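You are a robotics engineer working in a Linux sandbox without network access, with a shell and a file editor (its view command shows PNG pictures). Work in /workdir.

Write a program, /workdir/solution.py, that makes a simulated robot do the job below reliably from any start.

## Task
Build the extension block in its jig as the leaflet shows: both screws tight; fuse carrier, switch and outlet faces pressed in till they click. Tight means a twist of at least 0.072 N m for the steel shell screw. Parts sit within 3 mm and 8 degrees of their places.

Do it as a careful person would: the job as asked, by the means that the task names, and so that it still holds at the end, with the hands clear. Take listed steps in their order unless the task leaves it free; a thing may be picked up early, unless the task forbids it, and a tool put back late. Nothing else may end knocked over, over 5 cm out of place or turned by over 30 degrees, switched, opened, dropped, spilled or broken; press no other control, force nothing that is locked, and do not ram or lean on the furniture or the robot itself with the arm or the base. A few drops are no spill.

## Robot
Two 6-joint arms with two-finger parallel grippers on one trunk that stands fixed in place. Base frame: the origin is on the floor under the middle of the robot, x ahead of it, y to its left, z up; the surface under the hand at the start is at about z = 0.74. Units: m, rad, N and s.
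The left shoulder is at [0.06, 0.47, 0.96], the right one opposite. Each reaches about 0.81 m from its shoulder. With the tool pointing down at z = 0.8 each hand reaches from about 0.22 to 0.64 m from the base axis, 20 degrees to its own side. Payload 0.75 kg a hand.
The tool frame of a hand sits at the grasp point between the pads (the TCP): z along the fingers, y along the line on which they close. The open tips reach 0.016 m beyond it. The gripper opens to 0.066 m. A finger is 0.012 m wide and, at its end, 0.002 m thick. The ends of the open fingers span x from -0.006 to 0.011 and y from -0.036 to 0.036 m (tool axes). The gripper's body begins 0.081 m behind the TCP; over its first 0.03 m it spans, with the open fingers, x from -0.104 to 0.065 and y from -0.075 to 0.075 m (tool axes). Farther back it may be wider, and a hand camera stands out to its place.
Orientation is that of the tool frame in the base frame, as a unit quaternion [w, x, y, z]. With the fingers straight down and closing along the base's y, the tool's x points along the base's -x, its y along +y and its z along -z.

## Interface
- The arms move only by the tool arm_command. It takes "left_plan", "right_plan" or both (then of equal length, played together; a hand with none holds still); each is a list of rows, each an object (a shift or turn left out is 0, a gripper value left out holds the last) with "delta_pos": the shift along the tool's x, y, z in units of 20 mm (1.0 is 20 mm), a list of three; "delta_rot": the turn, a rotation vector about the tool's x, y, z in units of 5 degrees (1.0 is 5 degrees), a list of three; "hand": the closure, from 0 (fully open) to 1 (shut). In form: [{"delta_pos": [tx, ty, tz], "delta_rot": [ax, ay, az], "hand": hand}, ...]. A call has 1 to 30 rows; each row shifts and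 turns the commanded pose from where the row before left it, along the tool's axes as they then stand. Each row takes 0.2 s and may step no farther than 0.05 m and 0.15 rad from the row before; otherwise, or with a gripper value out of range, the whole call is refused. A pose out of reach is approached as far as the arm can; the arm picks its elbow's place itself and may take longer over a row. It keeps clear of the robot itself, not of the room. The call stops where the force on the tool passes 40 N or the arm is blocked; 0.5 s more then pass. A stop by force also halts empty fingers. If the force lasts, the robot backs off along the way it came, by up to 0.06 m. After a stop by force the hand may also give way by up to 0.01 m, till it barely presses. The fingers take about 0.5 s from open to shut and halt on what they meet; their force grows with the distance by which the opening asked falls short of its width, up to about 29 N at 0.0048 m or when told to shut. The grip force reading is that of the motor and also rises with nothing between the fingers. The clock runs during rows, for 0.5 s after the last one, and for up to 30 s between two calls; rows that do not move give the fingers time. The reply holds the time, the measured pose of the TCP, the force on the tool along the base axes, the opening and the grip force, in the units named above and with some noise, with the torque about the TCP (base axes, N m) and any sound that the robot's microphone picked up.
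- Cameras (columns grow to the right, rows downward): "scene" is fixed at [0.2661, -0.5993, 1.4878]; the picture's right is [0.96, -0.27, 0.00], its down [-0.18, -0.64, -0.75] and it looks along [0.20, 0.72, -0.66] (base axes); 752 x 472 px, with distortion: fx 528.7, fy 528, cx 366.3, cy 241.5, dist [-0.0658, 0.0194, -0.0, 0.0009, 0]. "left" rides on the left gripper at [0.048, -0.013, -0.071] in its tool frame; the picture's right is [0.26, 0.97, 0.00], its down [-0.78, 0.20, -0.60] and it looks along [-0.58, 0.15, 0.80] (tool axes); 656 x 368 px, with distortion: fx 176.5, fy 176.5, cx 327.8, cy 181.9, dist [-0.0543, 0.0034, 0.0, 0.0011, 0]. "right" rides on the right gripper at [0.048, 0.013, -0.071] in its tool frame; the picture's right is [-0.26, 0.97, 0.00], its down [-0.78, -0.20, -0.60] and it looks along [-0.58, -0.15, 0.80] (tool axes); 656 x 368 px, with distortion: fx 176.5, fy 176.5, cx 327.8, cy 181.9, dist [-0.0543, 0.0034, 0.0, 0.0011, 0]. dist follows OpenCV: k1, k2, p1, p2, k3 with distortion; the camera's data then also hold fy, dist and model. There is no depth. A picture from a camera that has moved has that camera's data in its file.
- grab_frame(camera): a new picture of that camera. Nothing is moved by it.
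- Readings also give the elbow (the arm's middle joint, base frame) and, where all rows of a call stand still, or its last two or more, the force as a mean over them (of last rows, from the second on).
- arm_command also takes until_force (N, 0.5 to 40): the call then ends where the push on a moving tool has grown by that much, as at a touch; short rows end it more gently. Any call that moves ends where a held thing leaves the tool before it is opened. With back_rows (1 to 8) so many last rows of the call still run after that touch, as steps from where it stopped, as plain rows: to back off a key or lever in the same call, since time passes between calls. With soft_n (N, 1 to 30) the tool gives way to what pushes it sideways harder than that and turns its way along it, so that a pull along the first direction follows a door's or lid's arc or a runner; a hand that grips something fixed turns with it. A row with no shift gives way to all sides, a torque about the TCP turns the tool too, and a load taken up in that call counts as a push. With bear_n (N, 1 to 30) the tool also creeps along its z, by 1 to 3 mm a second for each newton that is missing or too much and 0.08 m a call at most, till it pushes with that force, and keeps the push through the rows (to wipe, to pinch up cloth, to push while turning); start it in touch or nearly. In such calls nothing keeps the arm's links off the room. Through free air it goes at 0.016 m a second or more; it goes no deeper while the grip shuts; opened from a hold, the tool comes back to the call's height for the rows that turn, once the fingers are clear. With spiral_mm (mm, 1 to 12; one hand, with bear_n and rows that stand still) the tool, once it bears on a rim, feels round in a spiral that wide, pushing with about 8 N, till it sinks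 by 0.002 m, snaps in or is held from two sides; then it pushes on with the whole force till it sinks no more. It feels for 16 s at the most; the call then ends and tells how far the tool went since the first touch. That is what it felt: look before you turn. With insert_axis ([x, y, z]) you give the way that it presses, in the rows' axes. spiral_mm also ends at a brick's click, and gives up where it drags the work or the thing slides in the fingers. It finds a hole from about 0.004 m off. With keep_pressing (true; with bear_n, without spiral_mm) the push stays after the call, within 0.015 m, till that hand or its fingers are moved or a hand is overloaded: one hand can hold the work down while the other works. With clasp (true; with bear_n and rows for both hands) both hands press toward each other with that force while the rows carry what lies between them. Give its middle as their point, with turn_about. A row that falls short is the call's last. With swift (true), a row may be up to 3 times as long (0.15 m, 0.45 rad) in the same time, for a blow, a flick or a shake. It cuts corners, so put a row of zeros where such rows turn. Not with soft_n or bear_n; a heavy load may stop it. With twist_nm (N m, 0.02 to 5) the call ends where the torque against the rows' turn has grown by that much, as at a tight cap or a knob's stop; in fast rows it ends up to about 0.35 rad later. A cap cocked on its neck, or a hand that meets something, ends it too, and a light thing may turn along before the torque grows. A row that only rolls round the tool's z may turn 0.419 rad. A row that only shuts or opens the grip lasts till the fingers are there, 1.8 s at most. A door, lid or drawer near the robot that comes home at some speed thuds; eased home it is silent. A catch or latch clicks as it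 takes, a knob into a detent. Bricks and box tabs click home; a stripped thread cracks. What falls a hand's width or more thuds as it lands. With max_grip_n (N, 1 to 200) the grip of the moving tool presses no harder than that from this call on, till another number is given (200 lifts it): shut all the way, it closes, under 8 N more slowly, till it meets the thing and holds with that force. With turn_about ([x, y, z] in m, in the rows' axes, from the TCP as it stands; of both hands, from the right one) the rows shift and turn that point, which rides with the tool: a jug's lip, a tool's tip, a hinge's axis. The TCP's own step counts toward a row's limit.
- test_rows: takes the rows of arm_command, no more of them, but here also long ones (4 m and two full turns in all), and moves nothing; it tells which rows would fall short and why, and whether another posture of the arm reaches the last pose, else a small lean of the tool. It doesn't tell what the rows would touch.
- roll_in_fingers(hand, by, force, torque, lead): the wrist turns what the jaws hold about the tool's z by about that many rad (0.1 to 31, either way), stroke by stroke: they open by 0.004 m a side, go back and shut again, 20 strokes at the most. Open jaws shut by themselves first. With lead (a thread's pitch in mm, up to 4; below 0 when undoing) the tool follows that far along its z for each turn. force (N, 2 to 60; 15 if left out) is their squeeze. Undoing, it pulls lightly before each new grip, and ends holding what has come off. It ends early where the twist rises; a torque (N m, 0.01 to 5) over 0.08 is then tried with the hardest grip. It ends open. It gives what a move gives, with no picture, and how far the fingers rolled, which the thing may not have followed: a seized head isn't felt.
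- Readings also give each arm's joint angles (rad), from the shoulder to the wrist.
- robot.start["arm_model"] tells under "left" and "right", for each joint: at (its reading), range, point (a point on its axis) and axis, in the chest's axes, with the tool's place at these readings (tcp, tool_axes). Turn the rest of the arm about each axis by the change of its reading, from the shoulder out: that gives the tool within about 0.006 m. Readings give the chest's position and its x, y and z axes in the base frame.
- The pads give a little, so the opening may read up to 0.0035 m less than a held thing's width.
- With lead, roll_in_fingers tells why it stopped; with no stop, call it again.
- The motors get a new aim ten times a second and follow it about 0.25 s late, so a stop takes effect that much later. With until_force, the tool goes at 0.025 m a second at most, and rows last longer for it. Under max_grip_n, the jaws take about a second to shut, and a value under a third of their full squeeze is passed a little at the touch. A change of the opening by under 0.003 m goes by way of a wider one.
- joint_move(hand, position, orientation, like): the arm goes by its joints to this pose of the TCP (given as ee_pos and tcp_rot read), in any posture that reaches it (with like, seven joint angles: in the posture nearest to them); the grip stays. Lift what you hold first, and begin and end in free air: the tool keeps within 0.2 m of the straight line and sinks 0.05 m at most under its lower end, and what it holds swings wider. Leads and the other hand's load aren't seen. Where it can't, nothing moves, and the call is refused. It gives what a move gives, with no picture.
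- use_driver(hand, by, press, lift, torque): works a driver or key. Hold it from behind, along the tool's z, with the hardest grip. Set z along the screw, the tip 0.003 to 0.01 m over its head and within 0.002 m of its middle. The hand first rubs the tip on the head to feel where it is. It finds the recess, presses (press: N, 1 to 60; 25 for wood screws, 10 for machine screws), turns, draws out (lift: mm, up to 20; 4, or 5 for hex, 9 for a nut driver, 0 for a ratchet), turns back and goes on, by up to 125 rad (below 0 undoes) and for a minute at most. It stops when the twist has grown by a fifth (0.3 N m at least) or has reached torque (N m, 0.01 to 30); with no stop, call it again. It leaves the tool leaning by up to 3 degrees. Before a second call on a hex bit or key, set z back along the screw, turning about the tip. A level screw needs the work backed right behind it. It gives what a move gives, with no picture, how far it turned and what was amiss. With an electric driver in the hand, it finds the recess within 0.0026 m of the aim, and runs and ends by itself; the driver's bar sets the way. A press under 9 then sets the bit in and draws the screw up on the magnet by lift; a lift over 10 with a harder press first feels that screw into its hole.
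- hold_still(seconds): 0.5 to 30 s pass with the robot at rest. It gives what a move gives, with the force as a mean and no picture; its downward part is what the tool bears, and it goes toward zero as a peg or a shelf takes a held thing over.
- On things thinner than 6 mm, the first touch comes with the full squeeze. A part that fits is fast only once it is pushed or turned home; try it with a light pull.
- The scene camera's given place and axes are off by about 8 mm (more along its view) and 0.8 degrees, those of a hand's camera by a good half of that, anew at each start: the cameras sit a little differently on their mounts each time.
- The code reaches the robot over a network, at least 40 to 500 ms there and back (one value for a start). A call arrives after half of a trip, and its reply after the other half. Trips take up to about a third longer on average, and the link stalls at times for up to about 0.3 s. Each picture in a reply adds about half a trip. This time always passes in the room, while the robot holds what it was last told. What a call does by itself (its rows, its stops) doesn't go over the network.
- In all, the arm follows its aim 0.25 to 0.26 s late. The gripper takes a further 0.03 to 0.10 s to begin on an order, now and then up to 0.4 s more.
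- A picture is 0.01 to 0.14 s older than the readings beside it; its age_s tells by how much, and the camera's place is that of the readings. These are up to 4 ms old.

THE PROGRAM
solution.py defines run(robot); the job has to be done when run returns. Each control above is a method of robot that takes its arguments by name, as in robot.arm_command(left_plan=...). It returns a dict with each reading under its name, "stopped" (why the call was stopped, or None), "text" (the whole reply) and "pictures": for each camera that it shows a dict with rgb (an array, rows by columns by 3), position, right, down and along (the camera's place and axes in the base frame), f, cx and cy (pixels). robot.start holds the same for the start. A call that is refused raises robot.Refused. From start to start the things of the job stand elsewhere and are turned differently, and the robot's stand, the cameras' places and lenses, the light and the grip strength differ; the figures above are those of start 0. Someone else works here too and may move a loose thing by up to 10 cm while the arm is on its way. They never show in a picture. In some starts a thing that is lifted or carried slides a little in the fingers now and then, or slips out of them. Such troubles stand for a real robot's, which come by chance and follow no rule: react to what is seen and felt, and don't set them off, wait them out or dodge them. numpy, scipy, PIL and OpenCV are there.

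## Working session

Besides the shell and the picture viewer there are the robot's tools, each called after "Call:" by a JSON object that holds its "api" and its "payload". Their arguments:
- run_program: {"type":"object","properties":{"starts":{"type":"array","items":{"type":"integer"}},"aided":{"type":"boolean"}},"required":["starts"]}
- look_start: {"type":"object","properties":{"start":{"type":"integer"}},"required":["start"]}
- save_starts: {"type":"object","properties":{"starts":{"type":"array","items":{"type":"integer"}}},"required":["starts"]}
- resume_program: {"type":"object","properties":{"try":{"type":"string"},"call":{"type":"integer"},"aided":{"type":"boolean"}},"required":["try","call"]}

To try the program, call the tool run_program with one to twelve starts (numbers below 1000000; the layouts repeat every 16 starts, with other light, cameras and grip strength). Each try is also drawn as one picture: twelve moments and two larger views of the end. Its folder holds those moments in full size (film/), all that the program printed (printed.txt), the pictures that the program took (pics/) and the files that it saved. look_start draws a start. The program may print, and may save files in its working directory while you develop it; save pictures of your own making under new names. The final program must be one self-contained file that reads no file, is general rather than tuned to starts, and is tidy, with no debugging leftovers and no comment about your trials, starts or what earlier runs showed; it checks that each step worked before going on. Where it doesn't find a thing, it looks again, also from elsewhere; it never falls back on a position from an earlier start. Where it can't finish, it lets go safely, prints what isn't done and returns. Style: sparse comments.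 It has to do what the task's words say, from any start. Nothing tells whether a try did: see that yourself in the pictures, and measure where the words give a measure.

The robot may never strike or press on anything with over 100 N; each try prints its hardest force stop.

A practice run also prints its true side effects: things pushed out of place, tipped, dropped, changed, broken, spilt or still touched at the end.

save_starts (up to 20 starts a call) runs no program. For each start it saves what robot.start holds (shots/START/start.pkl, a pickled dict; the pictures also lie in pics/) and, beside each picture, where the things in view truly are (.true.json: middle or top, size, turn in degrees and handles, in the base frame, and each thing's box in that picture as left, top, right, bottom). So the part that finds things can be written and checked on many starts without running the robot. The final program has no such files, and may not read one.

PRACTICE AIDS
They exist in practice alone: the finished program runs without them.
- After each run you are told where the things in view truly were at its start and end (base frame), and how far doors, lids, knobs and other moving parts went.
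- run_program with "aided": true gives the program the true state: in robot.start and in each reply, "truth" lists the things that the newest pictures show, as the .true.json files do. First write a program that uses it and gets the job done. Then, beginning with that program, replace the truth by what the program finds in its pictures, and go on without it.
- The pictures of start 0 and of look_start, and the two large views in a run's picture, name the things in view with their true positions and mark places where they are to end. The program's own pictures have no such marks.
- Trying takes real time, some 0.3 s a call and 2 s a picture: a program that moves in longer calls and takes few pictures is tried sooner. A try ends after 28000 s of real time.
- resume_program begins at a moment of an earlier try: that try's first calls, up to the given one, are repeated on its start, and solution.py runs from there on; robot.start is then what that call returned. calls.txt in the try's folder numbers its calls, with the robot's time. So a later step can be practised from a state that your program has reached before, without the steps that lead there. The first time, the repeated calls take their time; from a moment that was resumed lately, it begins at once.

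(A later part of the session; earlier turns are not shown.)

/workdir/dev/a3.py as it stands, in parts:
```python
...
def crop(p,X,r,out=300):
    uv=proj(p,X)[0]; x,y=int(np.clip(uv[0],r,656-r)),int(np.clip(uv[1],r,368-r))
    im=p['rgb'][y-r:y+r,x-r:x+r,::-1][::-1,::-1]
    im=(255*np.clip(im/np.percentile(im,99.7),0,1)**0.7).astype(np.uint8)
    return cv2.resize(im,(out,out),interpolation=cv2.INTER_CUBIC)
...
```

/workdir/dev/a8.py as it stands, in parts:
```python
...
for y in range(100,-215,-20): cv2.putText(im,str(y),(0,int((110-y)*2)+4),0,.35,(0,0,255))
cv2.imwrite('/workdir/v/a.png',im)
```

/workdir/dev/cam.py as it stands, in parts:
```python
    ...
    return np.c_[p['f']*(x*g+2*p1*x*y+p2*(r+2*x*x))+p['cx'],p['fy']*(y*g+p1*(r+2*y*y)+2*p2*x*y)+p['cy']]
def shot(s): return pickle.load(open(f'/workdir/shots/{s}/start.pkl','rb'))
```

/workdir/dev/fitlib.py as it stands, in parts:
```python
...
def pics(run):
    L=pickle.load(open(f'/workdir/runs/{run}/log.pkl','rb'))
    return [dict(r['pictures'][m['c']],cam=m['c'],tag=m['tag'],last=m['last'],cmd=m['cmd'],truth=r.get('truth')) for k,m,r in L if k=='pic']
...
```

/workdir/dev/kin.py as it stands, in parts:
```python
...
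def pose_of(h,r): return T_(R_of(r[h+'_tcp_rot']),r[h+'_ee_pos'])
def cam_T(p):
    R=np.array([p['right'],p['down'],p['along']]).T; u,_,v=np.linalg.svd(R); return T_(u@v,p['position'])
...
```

```bash
mkdir -p /workdir/src; cd /workdir/src; cat > 00_geometry.py <<'E'
"""Builds the extension block: finds the parts, pulls the jig within reach, assembles, pushes the jig back."""
import itertools
from types import SimpleNamespace as Record

import cv2
import numpy as np
from scipy.optimize import least_squares
from scipy.spatial import ConvexHull

MM = 1e-3
DEG = np.pi / 180
X, Y, Z = np.eye(3)


# ---------------------------------------------------------------- geometry

def rot(vector):
    return cv2.Rodrigues(np.array(vector, float))[0]


def rotvec(R):
    return cv2.Rodrigues(np.ascontiguousarray(R[:3, :3]))[0].ravel()


def pose(R=None, p=(0, 0, 0)):
    T = np.eye(4)
    T[:3, 3] = p
    if R is not None:
        T[:3, :3] = R
    return T


def at(x=0, y=0, z=0, yaw=0):
    return pose(rot(Z * yaw), np.array([x, y, z]) * MM)


def inv(T):
    return pose(T[:3, :3].T, -T[:3, :3].T @ T[:3, 3])


def apply(T, points):
    return np.asarray(points) @ T[:3, :3].T + T[:3, 3]


def shifted(T, shift):
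    return pose(T[:3, :3], T[:3, 3] + shift)


def nudged(T, step, pivot=None):
    """T shifted by step[:3] and turned by step[3:] about the pivot, all in the outer frame's axes."""
    R = rot(step[3:])
    pivot = T[:3, 3] if pivot is None else pivot
    return pose(R @ T[:3, :3], pivot + R @ (T[:3, 3] - pivot) + step[:3])


def gap(A, B):
    """The step that takes A to B."""
    return np.r_[B[:3, 3] - A[:3, 3], rotvec(B[:3, :3] @ A[:3, :3].T)]


def norm(v):
    return np.linalg.norm(v, axis=-1)


def unit(v):
    return v / (np.linalg.norm(v, axis=-1, keepdims=True) + 1e-12)


def wrap(angle):
    return (angle + np.pi) % (2 * np.pi) - np.pi


def yaw_of(T):
    return np.arctan2(T[1, 0], T[0, 0])


def level(angle):
    return np.array([np.cos(angle), np.sin(angle), 0])


def downward(yaw, pitch=0, lean=0):
    """Tool axes with the camera's side toward yaw; a positive pitch lowers the camera's side."""
    return rot(Z * yaw) @ np.diag([1., -1, -1]) @ rot(X * lean) @ rot(-Y * pitch)


# ---------------------------------------------------------------- arm kinematics

SHOULDER = {'left': np.array([.06, .47, .96]), 'right': np.array([.06, -.47, .96])}
UPPER_ARM, FOREARM, HAND = np.array([.06, 0, .3]), .3, .19975
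LOWEST = np.array([-2.9, -1.7, .5, -2.9, .3, -2.95])
HIGHEST = np.array([2.9, 1.18, 2.9, 2.9, 2.12, 2.95])


def chain(side, q):
    """Tool pose, elbow, wrist and joint axes."""
    waist = rot(Z * q[0])
    elbow = SHOULDER[side] + waist @ rot(Y * q[1]) @ UPPER_ARM
    forearm = waist @ rot(Y * (q[1] + q[2])) @ rot(Z * q[3])
    wrist = elbow + FOREARM * forearm[:, 2]
    R = forearm @ rot(Y * q[4]) @ rot(Z * q[5])
    axes = np.array([Z, waist[:, 1], waist[:, 1], forearm[:, 2], forearm[:, 1], R[:, 2]])
    return pose(R, wrist + HAND * R[:, 2]), elbow, wrist, axes


def forward(side, q):
    return chain(side, q)[0]


def jacobian(side, q, point):
    _, elbow, wrist, axes = chain(side, q)
    origins = np.array([SHOULDER[side], SHOULDER[side], elbow, wrist, wrist, wrist])
    return np.c_[np.cross(axes, point - origins), axes].T


def inverse(side, T):
    """Joint angles for a tool pose; beyond reach the elbow comes out straight."""
    w = T[:3, 3] - HAND * T[:3, 2] - SHOULDER[side]
    length, crank = norm(UPPER_ARM), np.arctan2(UPPER_ARM[0], UPPER_ARM[2])
    bend = np.arccos(np.clip((w @ w - length ** 2 - FOREARM ** 2) / (2 * length * FOREARM), -1, 1))
    waist = np.arctan2(w[1], w[0])
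    lift = (np.arctan2(np.hypot(w[0], w[1]), w[2]) - crank
            - np.arctan2(FOREARM * np.sin(bend), length + FOREARM * np.cos(bend)))
    M = (rot(Z * waist) @ rot(Y * (lift + bend + crank))).T @ T[:3, :3]
    return np.array([waist, lift, bend + crank, np.arctan2(M[1, 2], M[0, 2]),
                     np.arccos(np.clip(M[2, 2], -1, 1)), np.arctan2(M[2, 1], -M[2, 0])])


def allowed(q):
    return bool(np.all(q > LOWEST) and np.all(q < HIGHEST))


E
cat > 10_shapes.py <<'E'
# ---------------------------------------------------------------- shapes (mm)

def box(x, y, width, depth, bottom, top):
    return np.array(list(itertools.product((x - width / 2, x + width / 2), (y - depth / 2, y + depth / 2),
                                           (bottom, top))), float)


def slab(width, depth, radius, bottom, top):
    arc = np.linspace(0, np.pi / 2, 4)
    return np.array([[i * (width / 2 - radius + radius * np.cos(a)), j * (depth / 2 - radius + radius * np.sin(a)), z]
                     for i in (-1, 1) for j in (-1, 1) for a in arc for z in (bottom, top)])


def lathe(*profile, x=0, sides=12):
    angles = np.arange(sides) * 2 * np.pi / sides
    return np.array([[x + r * np.cos(a), r * np.sin(a), z] for a in angles for r, z in profile])


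def walls(x, width, depth, thick, bottom, top):
    return ([box(x + s * (width + thick) / 2, 0, thick, depth + 2 * thick, bottom, top) for s in (-1, 1)]
            + [box(x, s * (depth + thick) / 2, width, thick, bottom, top) for s in (-1, 1)])


def outline(x, y, width, depth, z):
    corners = box(x, y, width, depth, z, z)[[0, 2, 6, 4]]
    return [(corners[k - 1], corners[k]) for k in range(4)]


class Shape:
    """The first convex solid less the cuts, plus the other solids; marks are lines drawn on it."""

    def __init__(self, solids, cuts=(), marks=(), step=1.5):
        self.solids, self.cuts = solids, len(cuts)
        self.corners = np.vstack(solids) * MM
        planes, self.first, lines = [], [], []
        for k, points in enumerate([solids[0], *cuts, *solids[1:]]):
            hull = ConvexHull(points * MM)
            eq = hull.equations
            self.first.append(len(planes))
            planes += list(eq[np.unique(np.round(eq, 6) + 0., axis=0, return_index=True)[1]])
            for i, neighbours in enumerate(hull.neighbors):
                for corner, j in enumerate(neighbours):
                    if j > i and eq[i, :3] @ eq[j, :3] < .9999:
                        lines.append((*hull.points[np.delete(hull.simplices[i], corner)], k))
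        lines += [(a * MM, b * MM, -1) for a, b in marks]
        self.planes = np.array(planes)
        self.owner = np.repeat(np.arange(len(self.first)), np.diff(self.first + [len(planes)]))
        samples = []
        for a, b, k in lines:
            n = int(np.clip(norm(b - a) / (step * MM), 1, 100))
            samples += [np.r_[a + (b - a) * (i + .5) / n, (b - a) / n, k] for i in range(n)]
        samples = np.array(samples)
        self.points, self.spans, self.is_mark = samples[:, :3], samples[:, 3:6], samples[:, 6] < 0

    def cast(self, origin, rays):
        """Distance (9 where nothing is hit), surface normal and solid along each ray."""
        slope = (rays @ self.planes[:, :3].T).astype(np.float32)
        slope[slope == 0] = 1e-12
        t = -(self.planes[:, :3] @ origin + self.planes[:, 3]).astype(np.float32) / slope
        enter = np.maximum.reduceat(np.where(slope < 0, t, -9), self.first, axis=1)
        leave = np.minimum.reduceat(np.where(slope > 0, t, 9), self.first, axis=1)
        n, row = self.cuts + 1, np.arange(len(rays))
        through = np.zeros(len(rays), int)
        for _ in range(min(self.cuts, 3)):
            exits = np.where((enter[:, 1:n] < enter[:, :1] + 2e-6) & (leave[:, 1:n] > enter[:, :1]), leave[:, 1:n], -9)
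            cut = exits.argmax(1)
            inside = exits[row, cut] > 0
            enter[inside, 0], through[inside] = exits[row, cut][inside], cut[inside] + 1
        enter[(enter > leave - 2e-6) | (enter < 0)] = 9
        enter[:, 1:n] = 9
        solid = enter.argmin(1)
        depth = enter[row, solid]
        solid = np.where(solid == 0, through, solid)
        face = np.where(self.owner == solid[:, None], np.abs(t - depth[:, None]), 99).argmin(1)
        normal = self.planes[face, :3] * np.where((solid > 0) & (solid < n), -1, 1)[:, None]
        return depth, normal, np.where(depth < 9, solid, -1)

    def edges(self, T, view):
        """The edge samples that the view shows; each one's side vector points to the farther surface."""
        i = np.flatnonzero(view.sees(apply(T, self.points)))
        origin = apply(inv(T), view.T[:3, 3])
        distance = norm(self.points[i] - origin)
        ray = unit(self.points[i] - origin)
        side = np.cross(ray, unit(self.spans[i]))
        across, side = norm(side), unit(side)
        a, b = (self.cast(origin, ray + s * side * 4e-5 / distance[:, None]) for s in (1, -1))
        swap = a[0] < b[0]
        jump = np.abs(a[0] - b[0]) > 8e-4
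        keep = ((np.abs(np.minimum(a[0], b[0]) - distance) < 6e-4) & (across > .15)
                & (jump | ((a[1] * b[1]).sum(1) < .8) | self.is_mark[i]))
        outer = np.maximum(a[0], b[0]) > 8
        far_up = (np.where(swap, b[1][:, 2], a[1][:, 2]) > .9) & ~outer
        near_up = np.where(swap, a[1][:, 2], b[1][:, 2]) > .9
        shade = np.where(near_up & (~far_up | jump), -1, np.where(far_up & ~near_up & ~jump, 1, 0))
        return Record(points=self.points[i][keep], spans=self.spans[i][keep], outer=outer[keep], shade=shade[keep],
                      side=(side * np.where(swap, -1, 1)[:, None])[keep], mark=self.is_mark[i][keep])


# The jig's frame: origin under the middle of the lower shell, x toward the cord, y away from the robot.
FLOOR, RIM, LID = 2.6, 16, 30
SCREW_X, FACE_X, FUSE_X, SWITCH_X, SLEEVE_X, STRIP_X, STRIP_Y = (-100, 79), (-72, -37, -2), 28, 56, 97, -37, 9.5
MAT = (0, -45, 530, 244)
BOARD_THICKNESS = 12
STOPS = [box(s * 115.5, 0, 10, 28, 0, 6) for s in (-1, 1)] + [box(0, s * 33.5, 100, 10, 0, 6) for s in (-1, 1)]
FIXTURES = ([box(187, -33, 30, 26, 0, 6), box(172, -100, 56, 22, 0, 12), box(237, -107, 30, 30, 0, 58)]
            + [box(-205 + x, y, 10, 16, 0, 6) for x in (-40, 40) for y in (0, 40)])
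LOWER_SOLIDS = ([slab(220, 56, 6, 0, RIM)]
                + [wall for x in SCREW_X for wall in walls(x, 4.8, 4.8, 2.6, FLOOR, 26.6)]
                + walls(FUSE_X, 12.8, 28.8, 2.4, FLOOR, 9.6) + walls(SWITCH_X, 20.8, 26.8, 2.4, FLOOR, 9.6)
                + walls(SLEEVE_X, 14.6, 18.8, 2.4, FLOOR, 7)
                + [box(x, a * STRIP_Y + b * 2.55, 4.6, 2.3, FLOOR, 9) for x in (-82, -51, -21, 8)
                   for a in (-1, 1) for b in (-1, 1)]
                + [box(a * 94, b * 23.3, 8, 2.4, FLOOR, 20) for a in (-1, 1) for b in (-1, 1)])
LOWER_CUTS = [slab(214, 50, 3, FLOOR, RIM), box(108.5, 0, 3, 13, 12, RIM)]
LOWER = Shape(LOWER_SOLIDS, LOWER_CUTS, step=2.5)
JIG = Shape(LOWER_SOLIDS + [box(*MAT, -1, 0)], LOWER_CUTS, step=4)
MAT_SHAPE = Shape([box(*MAT, -.01, 0)], step=5)

# A finger in the tool's axes, from its pad's plane outward; the lines are its outline as the hand's camera sees it.
FINGER = [np.array([[-1.3, 0, 16], [8, 0, 16], [8.3, 2.4, 16], [-1.3, 2.4, 16], [-29, 7.7, -60], [24, 7.7, -60],
                    [24, 36, -60], [-29, 36, -60]]),
          np.array([[x, y + 6, z] for y in (0, 32) for x, z in ((18, -38), (27, -46), (28, -56), (22, -85),
                                                                  (-24, -85), (-24, -45))])]
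FINGER_LINES = [((-3.7, .7, 9.4), (-24, 6.4, -46.7), 14, 1), ((1.5, 0, 16), (5.2, 0, 16), 3, -1),
                ((9.4, 4.9, 10.5), (17, 21.7, -27.7), 12, -1)]


def on_finger(points, sign, width):
    return np.asarray(points, float) * [1, sign, 1] + [0, sign * width / MM / 2, 0]


E
cat > 20_vision.py <<'E'
# ---------------------------------------------------------------- pictures

class View:
    """One picture, with the camera's pose T and a mask of what the fingers hide."""

    def __init__(self, picture, T):
        self.rgb, self.T = picture['rgb'], T
        self.K = np.array([[picture['f'], 0, picture['cx']], [0, picture['fy'], picture['cy']], [0, 0, 1]])
        self.dist = np.array(picture['dist'], float)
        self.mask = np.zeros(self.rgb.shape[:2], bool)
        self.cache = {}

    def project(self, points):
        c = (np.asarray(points) - self.T[:3, 3]) @ self.T[:3, :3]
        depth = np.maximum(c[..., 2], .3 * norm(c))
        x, y = c[..., 0] / depth, c[..., 1] / depth
        r = x * x + y * y
        k1, k2, p1, p2, k3 = self.dist
        g = 1 + r * (k1 + r * (k2 + r * k3))
        return np.stack([self.K[0, 0] * (x * g + 2 * p1 * x * y + p2 * (r + 2 * x * x)) + self.K[0, 2],
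                         self.K[1, 1] * (y * g + p1 * (r + 2 * y * y) + 2 * p2 * x * y) + self.K[1, 2]], -1)

    def rays(self, pixels):
        flat = cv2.undistortPointsIter(np.array(pixels, float).reshape(-1, 1, 2), self.K, self.dist, None, None,
                                       (3, 20, 1e-7)).reshape(-1, 2)
        return unit(np.c_[flat, np.ones(len(flat))] @ self.T[:3, :3].T)

    def sees(self, points):
        offset = np.asarray(points) - self.T[:3, 3]
        uv = self.project(points)
        inner = np.clip(uv, 3, np.array(self.mask.shape[::-1]) - 4)
        index = inner.round().astype(int)
        return ((offset @ self.T[:3, 2] > .33 * norm(offset)) & (uv == inner).all(-1)
                & ~self.mask[index[..., 1], index[..., 0]])

    def channel(self, name):
        if name not in self.cache:
            self.cache[name] = CHANNELS[name](self).astype(np.float32)
        return self.cache[name]


def greenness(view):
    rgb = cv2.GaussianBlur(view.rgb.astype(np.float32), (0, 0), .8)
    return np.clip((rgb[..., 1] - rgb[..., 0]) / (rgb[..., 1] + rgb[..., 0] + 20), -.1, .12) * 2


CHANNELS = {
    'colour': lambda view: np.sqrt(view.rgb / np.float32(255) + .02),
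    'log': lambda view: np.log(view.rgb.mean(2) + 60),
    'green': greenness,
}


def sample(image, uv, how=cv2.INTER_CUBIC):
    uv = uv.astype(np.float32)
    return cv2.remap(image, uv[..., 0], uv[..., 1], how, borderMode=cv2.BORDER_REPLICATE)


def edge_peaks(image, uv, normal, span, polarity):
    """Offsets and strengths of the edges met along each normal; a known polarity damps the others."""
    steps = np.arange(-span - 1, span + 1.01, .5)
    line = uv[:, None] + steps[None, :, None] * normal[:, None]
    along = normal[:, None, ::-1] * [1, -1]
    profile = np.atleast_3d(sum(sample(image, line + k * along) for k in (-1, 0, 1)) / 3)
    change = profile[:, 2:] - profile[:, :-2]
    g = np.sqrt((change ** 2).mean(2)) * np.where(change.mean(2) * polarity[:, None] < 0, .15, 1)
    before, middle, after = g[:, :-2], g[:, 1:-1], g[:, 2:]
    peak = (middle >= before) & (middle > after)
    return steps[2:-2] + peak * .25 * (after - before) / np.maximum(2 * middle - after - before, 1e-6), middle * peak


def edge_terms(view, T, edges, span, channel, polar):
    """For each edge sample: how the pose moves it in the picture, the peaks near it, and its weight."""
    points = apply(T, edges.points)
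    uv = view.project(points)
    slope = np.stack([view.project(points + 1e-5 * axis) - uv for axis in (X, Y, Z)], 1) * 1e5
    along = np.einsum('nk,nkj->nj', edges.spans @ T[:3, :3].T, slope)
    normal = unit(along[:, ::-1] * [1, -1])
    push = np.einsum('nkj,nj->nk', slope, normal)
    sign = np.where((push * (edges.side @ T[:3, :3].T)).sum(1) < 0, -1, 1)[:, None]
    offsets, strengths = edge_peaks(view.channel(channel), uv, normal * sign, span, edges.shade * polar)
    return np.c_[push, np.cross(points - T[:3, 3], push)] * sign, offsets, strengths, np.minimum(norm(along) / 3, 1)


def fit(shape, T, views, spread, spans=(5, 3, 2, 1.5), axes=np.eye(3), channel='colour', polar=False):
    """Moves the shape onto the pictures' edges. spread: the pose's doubt in mm and degrees along the axes."""
    frame = np.kron(np.eye(2), axes)
    prior = frame @ np.diag(1 / (np.array(spread) * np.repeat([MM, DEG], 3)) ** 2) @ frame.T
    start, result = T, Record(T=T, score=0, info=np.zeros((6, 6)), count=0)
    for k, span in enumerate(spans):
        if k % 3 == 0:
            seen = [(view, edges) for view in views for edges in [shape.edges(T, view)] if len(edges.points) > 5]
        if not seen:
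            return result
        terms = [edge_terms(view, T, edges, span, channel, polar) for view, edges in seen]
        J, offsets, strengths, length = (np.concatenate(part) for part in zip(*terms))
        appeal = strengths ** 2.5 / (strengths ** 2 + .03 ** 2)
        step, moved = np.zeros(6), gap(start, T)
        for scale in np.geomspace(span * .7, max(.4, span * .25), 6):
            pull = appeal * np.exp(-.5 * ((offsets - (J @ step)[:, None]) / scale) ** 2)
            total = pull.sum(1)
            support = length * total / (total + .08)
            weighted = J * (support / (3 * scale ** 2))[:, None]
            info = weighted.T @ J
            step = np.linalg.solve(info + prior, weighted.T @ ((pull * offsets).sum(1) / (total + 1e-9)) - prior @ moved)
        T = nudged(T, step)
        result = Record(T=T, score=support.sum() / length.sum(), info=info, count=length.sum())
    return result


class FingerOutline:
    def __init__(self, width):
        rows = [np.c_[np.linspace(a, b, n), np.tile(np.r_[unit(b - a) * 4, np.cross(unit(b - a), Y) * turn], (n, 1))]
                for sign in (-1, 1) for *ends, n, turn in FINGER_LINES for a, b in [on_finger(ends, sign, width)]]
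        self.rows = np.vstack(rows) * MM

    def edges(self, T, view):
        rows = self.rows[view.sees(apply(T, self.rows[:, :3]))]
        return Record(points=rows[:, :3], spans=rows[:, 3:6], side=rows[:, 6:], shade=np.ones(len(rows)))


def hand_mask(view, mount, width):
    fingers = Shape([on_finger(solid, sign, width) for sign in (-1, 1) for solid in FINGER], step=100)
    rows, columns = view.mask.shape
    pixels = np.mgrid[1.5:rows:4, 1.5:columns:4][::-1].reshape(2, -1).T
    hit = fingers.cast(mount[:3, 3], view.rays(pixels) @ view.T[:3, :3] @ mount[:3, :3].T)[0] < 9
    soft = cv2.resize(hit.reshape(rows // 4, columns // 4).astype(np.float32), (columns, rows))
    return cv2.GaussianBlur(soft, (0, 0), 2.5) > .1


E
cd /workdir/dev; cat > build.py <<'E'
import glob,sys
src=''.join(open(f).read() for f in sorted(glob.glob('/workdir/src/[0-9]*.py')))
open('/workdir/dev/lib.py','w').write(src.rstrip()+'\n')
E
cat > dbg.py <<'E'
import os; os.environ.setdefault('OMP_NUM_THREADS','1')
from lib import *
import pickle, json, glob, time, sys
np.set_printoptions(precision=3,suppress=True,linewidth=200)
def shot(s): return pickle.load(open(f'/workdir/shots/{s}/start.pkl','rb'))
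def draw(v,items,size=400,crop=None,pad=14,flip=True,mask=False):
    pts=[]
    for M,T in items:
        e=M.edges(T,v)
        if len(e.points): pts.append((v.project(apply(T,e.points-e.spans*.22)),v.project(apply(T,e.points+e.spans*.22))))
    h,w=v.rgb.shape[:2]
    if crop is None:
        if pts: a=np.vstack([q[0] for q in pts]); crop=[int(max(0,a[:,0].min()-pad)),int(max(0,a[:,1].min()-pad)),int(min(w,a[:,0].max()+pad)),int(min(h,a[:,1].max()+pad))]
        else: crop=[0,0,w,h]
    im=v.rgb[...,::-1].copy()
    if mask: im[cv2.morphologyEx(v.mask.astype(np.uint8),cv2.MORPH_GRADIENT,np.ones((2,2),np.uint8))>0]=(255,0,255)
    im=im[crop[1]:crop[3],crop[0]:crop[2]]; sc=size/max(im.shape[:2])
    im=(255*np.clip(im/np.percentile(im,99.7),0,1)**0.8).astype(np.uint8)
    im=cv2.resize(im,None,fx=sc,fy=sc,interpolation=cv2.INTER_CUBIC)
    for k,(A,B) in enumerate(pts):
        for a,b in zip(A,B):
            f=lambda u:tuple((((u-crop[:2]+.5)*sc-.5)*16).round().astype(int).tolist())
            cv2.line(im,f(a),f(b),[(0,0,255),(0,255,0),(255,128,0),(0,255,255),(255,0,255)][k%5],1,cv2.LINE_AA,4)
    return im[::-1,::-1].copy() if flip else im
def grid(ims,cols,out='/workdir/v/a.png',labels=None):
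    h=max(i.shape[0] for i in ims); w=max(i.shape[1] for i in ims); rows=(len(ims)+cols-1)//cols
    W=np.zeros((rows*h,cols*w,3),np.uint8)
    for k,i in enumerate(ims):
        W[k//cols*h:k//cols*h+i.shape[0],k%cols*w:k%cols*w+i.shape[1]]=i
        if labels is not None: cv2.putText(W,str(labels[k]),(k%cols*w+3,k//cols*h+14),0,0.5,(0,255,255),1)
    cv2.imwrite(out,W)
E
python3 build.py; cat > f2.py <<'E'
from dbg import *
import kin, fitlib
def mount_of(p,X0,w):
    v=View(p,X0); f=fit(FingerOutline(w),np.eye(4),[v],(5,5,5,.3,.3,.3),(24,16,10,6,4,2,2),channel='log',polar=True)
    return inv(f.T)@X0,f
for s in range(16):
    d=shot(s); o=''
    for h in SHOULDER:
        X0=inv(kin.pose_of(h,d))@kin.cam_T(d['pictures'][h]); M,f=mount_of(d['pictures'][h],X0,d[h+'_gripper_width']); o+=' %s %.2f'%((gap(X0,M)*1e3).round(1),f.score)
    print(s,o)
P=[p for p in fitlib.pics('005_start13') if p['tag']=='fing']; d=shot(13); h='left'
X0=inv(kin.pose_of(h,d))@kin.cam_T(d['pictures'][h]); M,f=mount_of(d['pictures'][h],X0,.066); ims=[]
for p in (P[0],P[2],P[4],P[5]):
    v=View(p,M); t=time.time(); w=p['last']['left_gripper_width']; m=hand_mask(v,M,w); print(time.time()-t); v.mask=m; ims.append(draw(v,[],656,flip=False,mask=True))
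grid(ims,2)
E
python3 f2.py
```

```text
0  [ 0.8  4.   0.7 -0.1 -1.1 -3.4] 0.47 [-6.  -2.  -1.5  3.5  0.7 -0.6] 0.39
1  [-4.2 -5.5  2.2  0.   1.6  1.5] 0.55 [-5.6 -3.1  2.9 -0.2 -1.2  0.4] 0.56
2  [-5.4  0.8 -2.1 -1.6 -0.9 -1.5] 0.24 [ 2.7 -1.4 -2.4  0.   0.5  0.9] 0.20
3  [ 5.  -4.3 -7.3 -2.9  1.5  2.5] 0.61 [ 3.2 -1.5 -4.3  0.8  1.   1.3] 0.48
4  [-5.7  3.7  2.  -3.6 -2.4  4.3] 0.63 [-6.  -4.5  0.5 -4.  -1.  -1.8] 0.47
5  [-6.7 -0.5  2.  -3.   1.   1.9] 0.57 [-3.1 -2.8  6.2 -0.4  3.7  2.6] 0.46
6  [ 4.8 -2.  -5.2  0.2 -1.9  2.2] 0.34 [-2.8 -6.1 -0.5  1.2  1.7 -4.5] 0.44
7  [ 1.  -2.3 -1.8 -1.2 -2.2 -4.3] 0.53 [ 4.9 -0.2 -8.3  2.9 -0.8 -5. ] 0.50
8  [ 0.3 -1.3 -0.5 -1.1 -1.8  0.6] 0.60 [ 0.7 -1.5 -1.1 -0.4 -0.9  0.7] 0.57
9  [-3.7  4.6 -5.6  1.7  1.5 -4.3] 0.60 [ 0.1  3.  -2.6 -1.   0.7 -0.6] 0.21
10  [ 4.8  1.1 -8.  -2.5 -0.3 -0.6] 0.56 [ 1.3  2.6 -3.6  0.9 -0.7 -0. ] 0.48
11  [-5.5 -0.4 11.3  2.7  2.1 -2.6] 0.62 [  0.3   1.5 -10.8   2.   -0.4  -1.2] 0.27
12  [-1.9 -3.4 -3.1  1.8 -3.8  1.4] 0.61 [-1.1  1.5  6.7 -2.1 -0.1  1.4] 0.52
13  [-0.6  0.9 -1.8  1.7  1.1 -3.3] 0.62 [ 0.7  0.5  0.1  0.  -0.1 -0.1] 0.22
14  [-0.5  4.8 -0.1  1.1  1.  -5.8] 0.52 [-6.4 -1.7  5.2  2.9 -2.1  2.3] 0.58
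15  [ 1.5 -4.  -4.6  3.1 -1.9 -4. ] 0.61 [ 4.1  2.3  0.6  0.6  0.4 -0.9] 0.61
0.04169964790344238
0.027705907821655273
0.02933955192565918
0.03133583068847656
```

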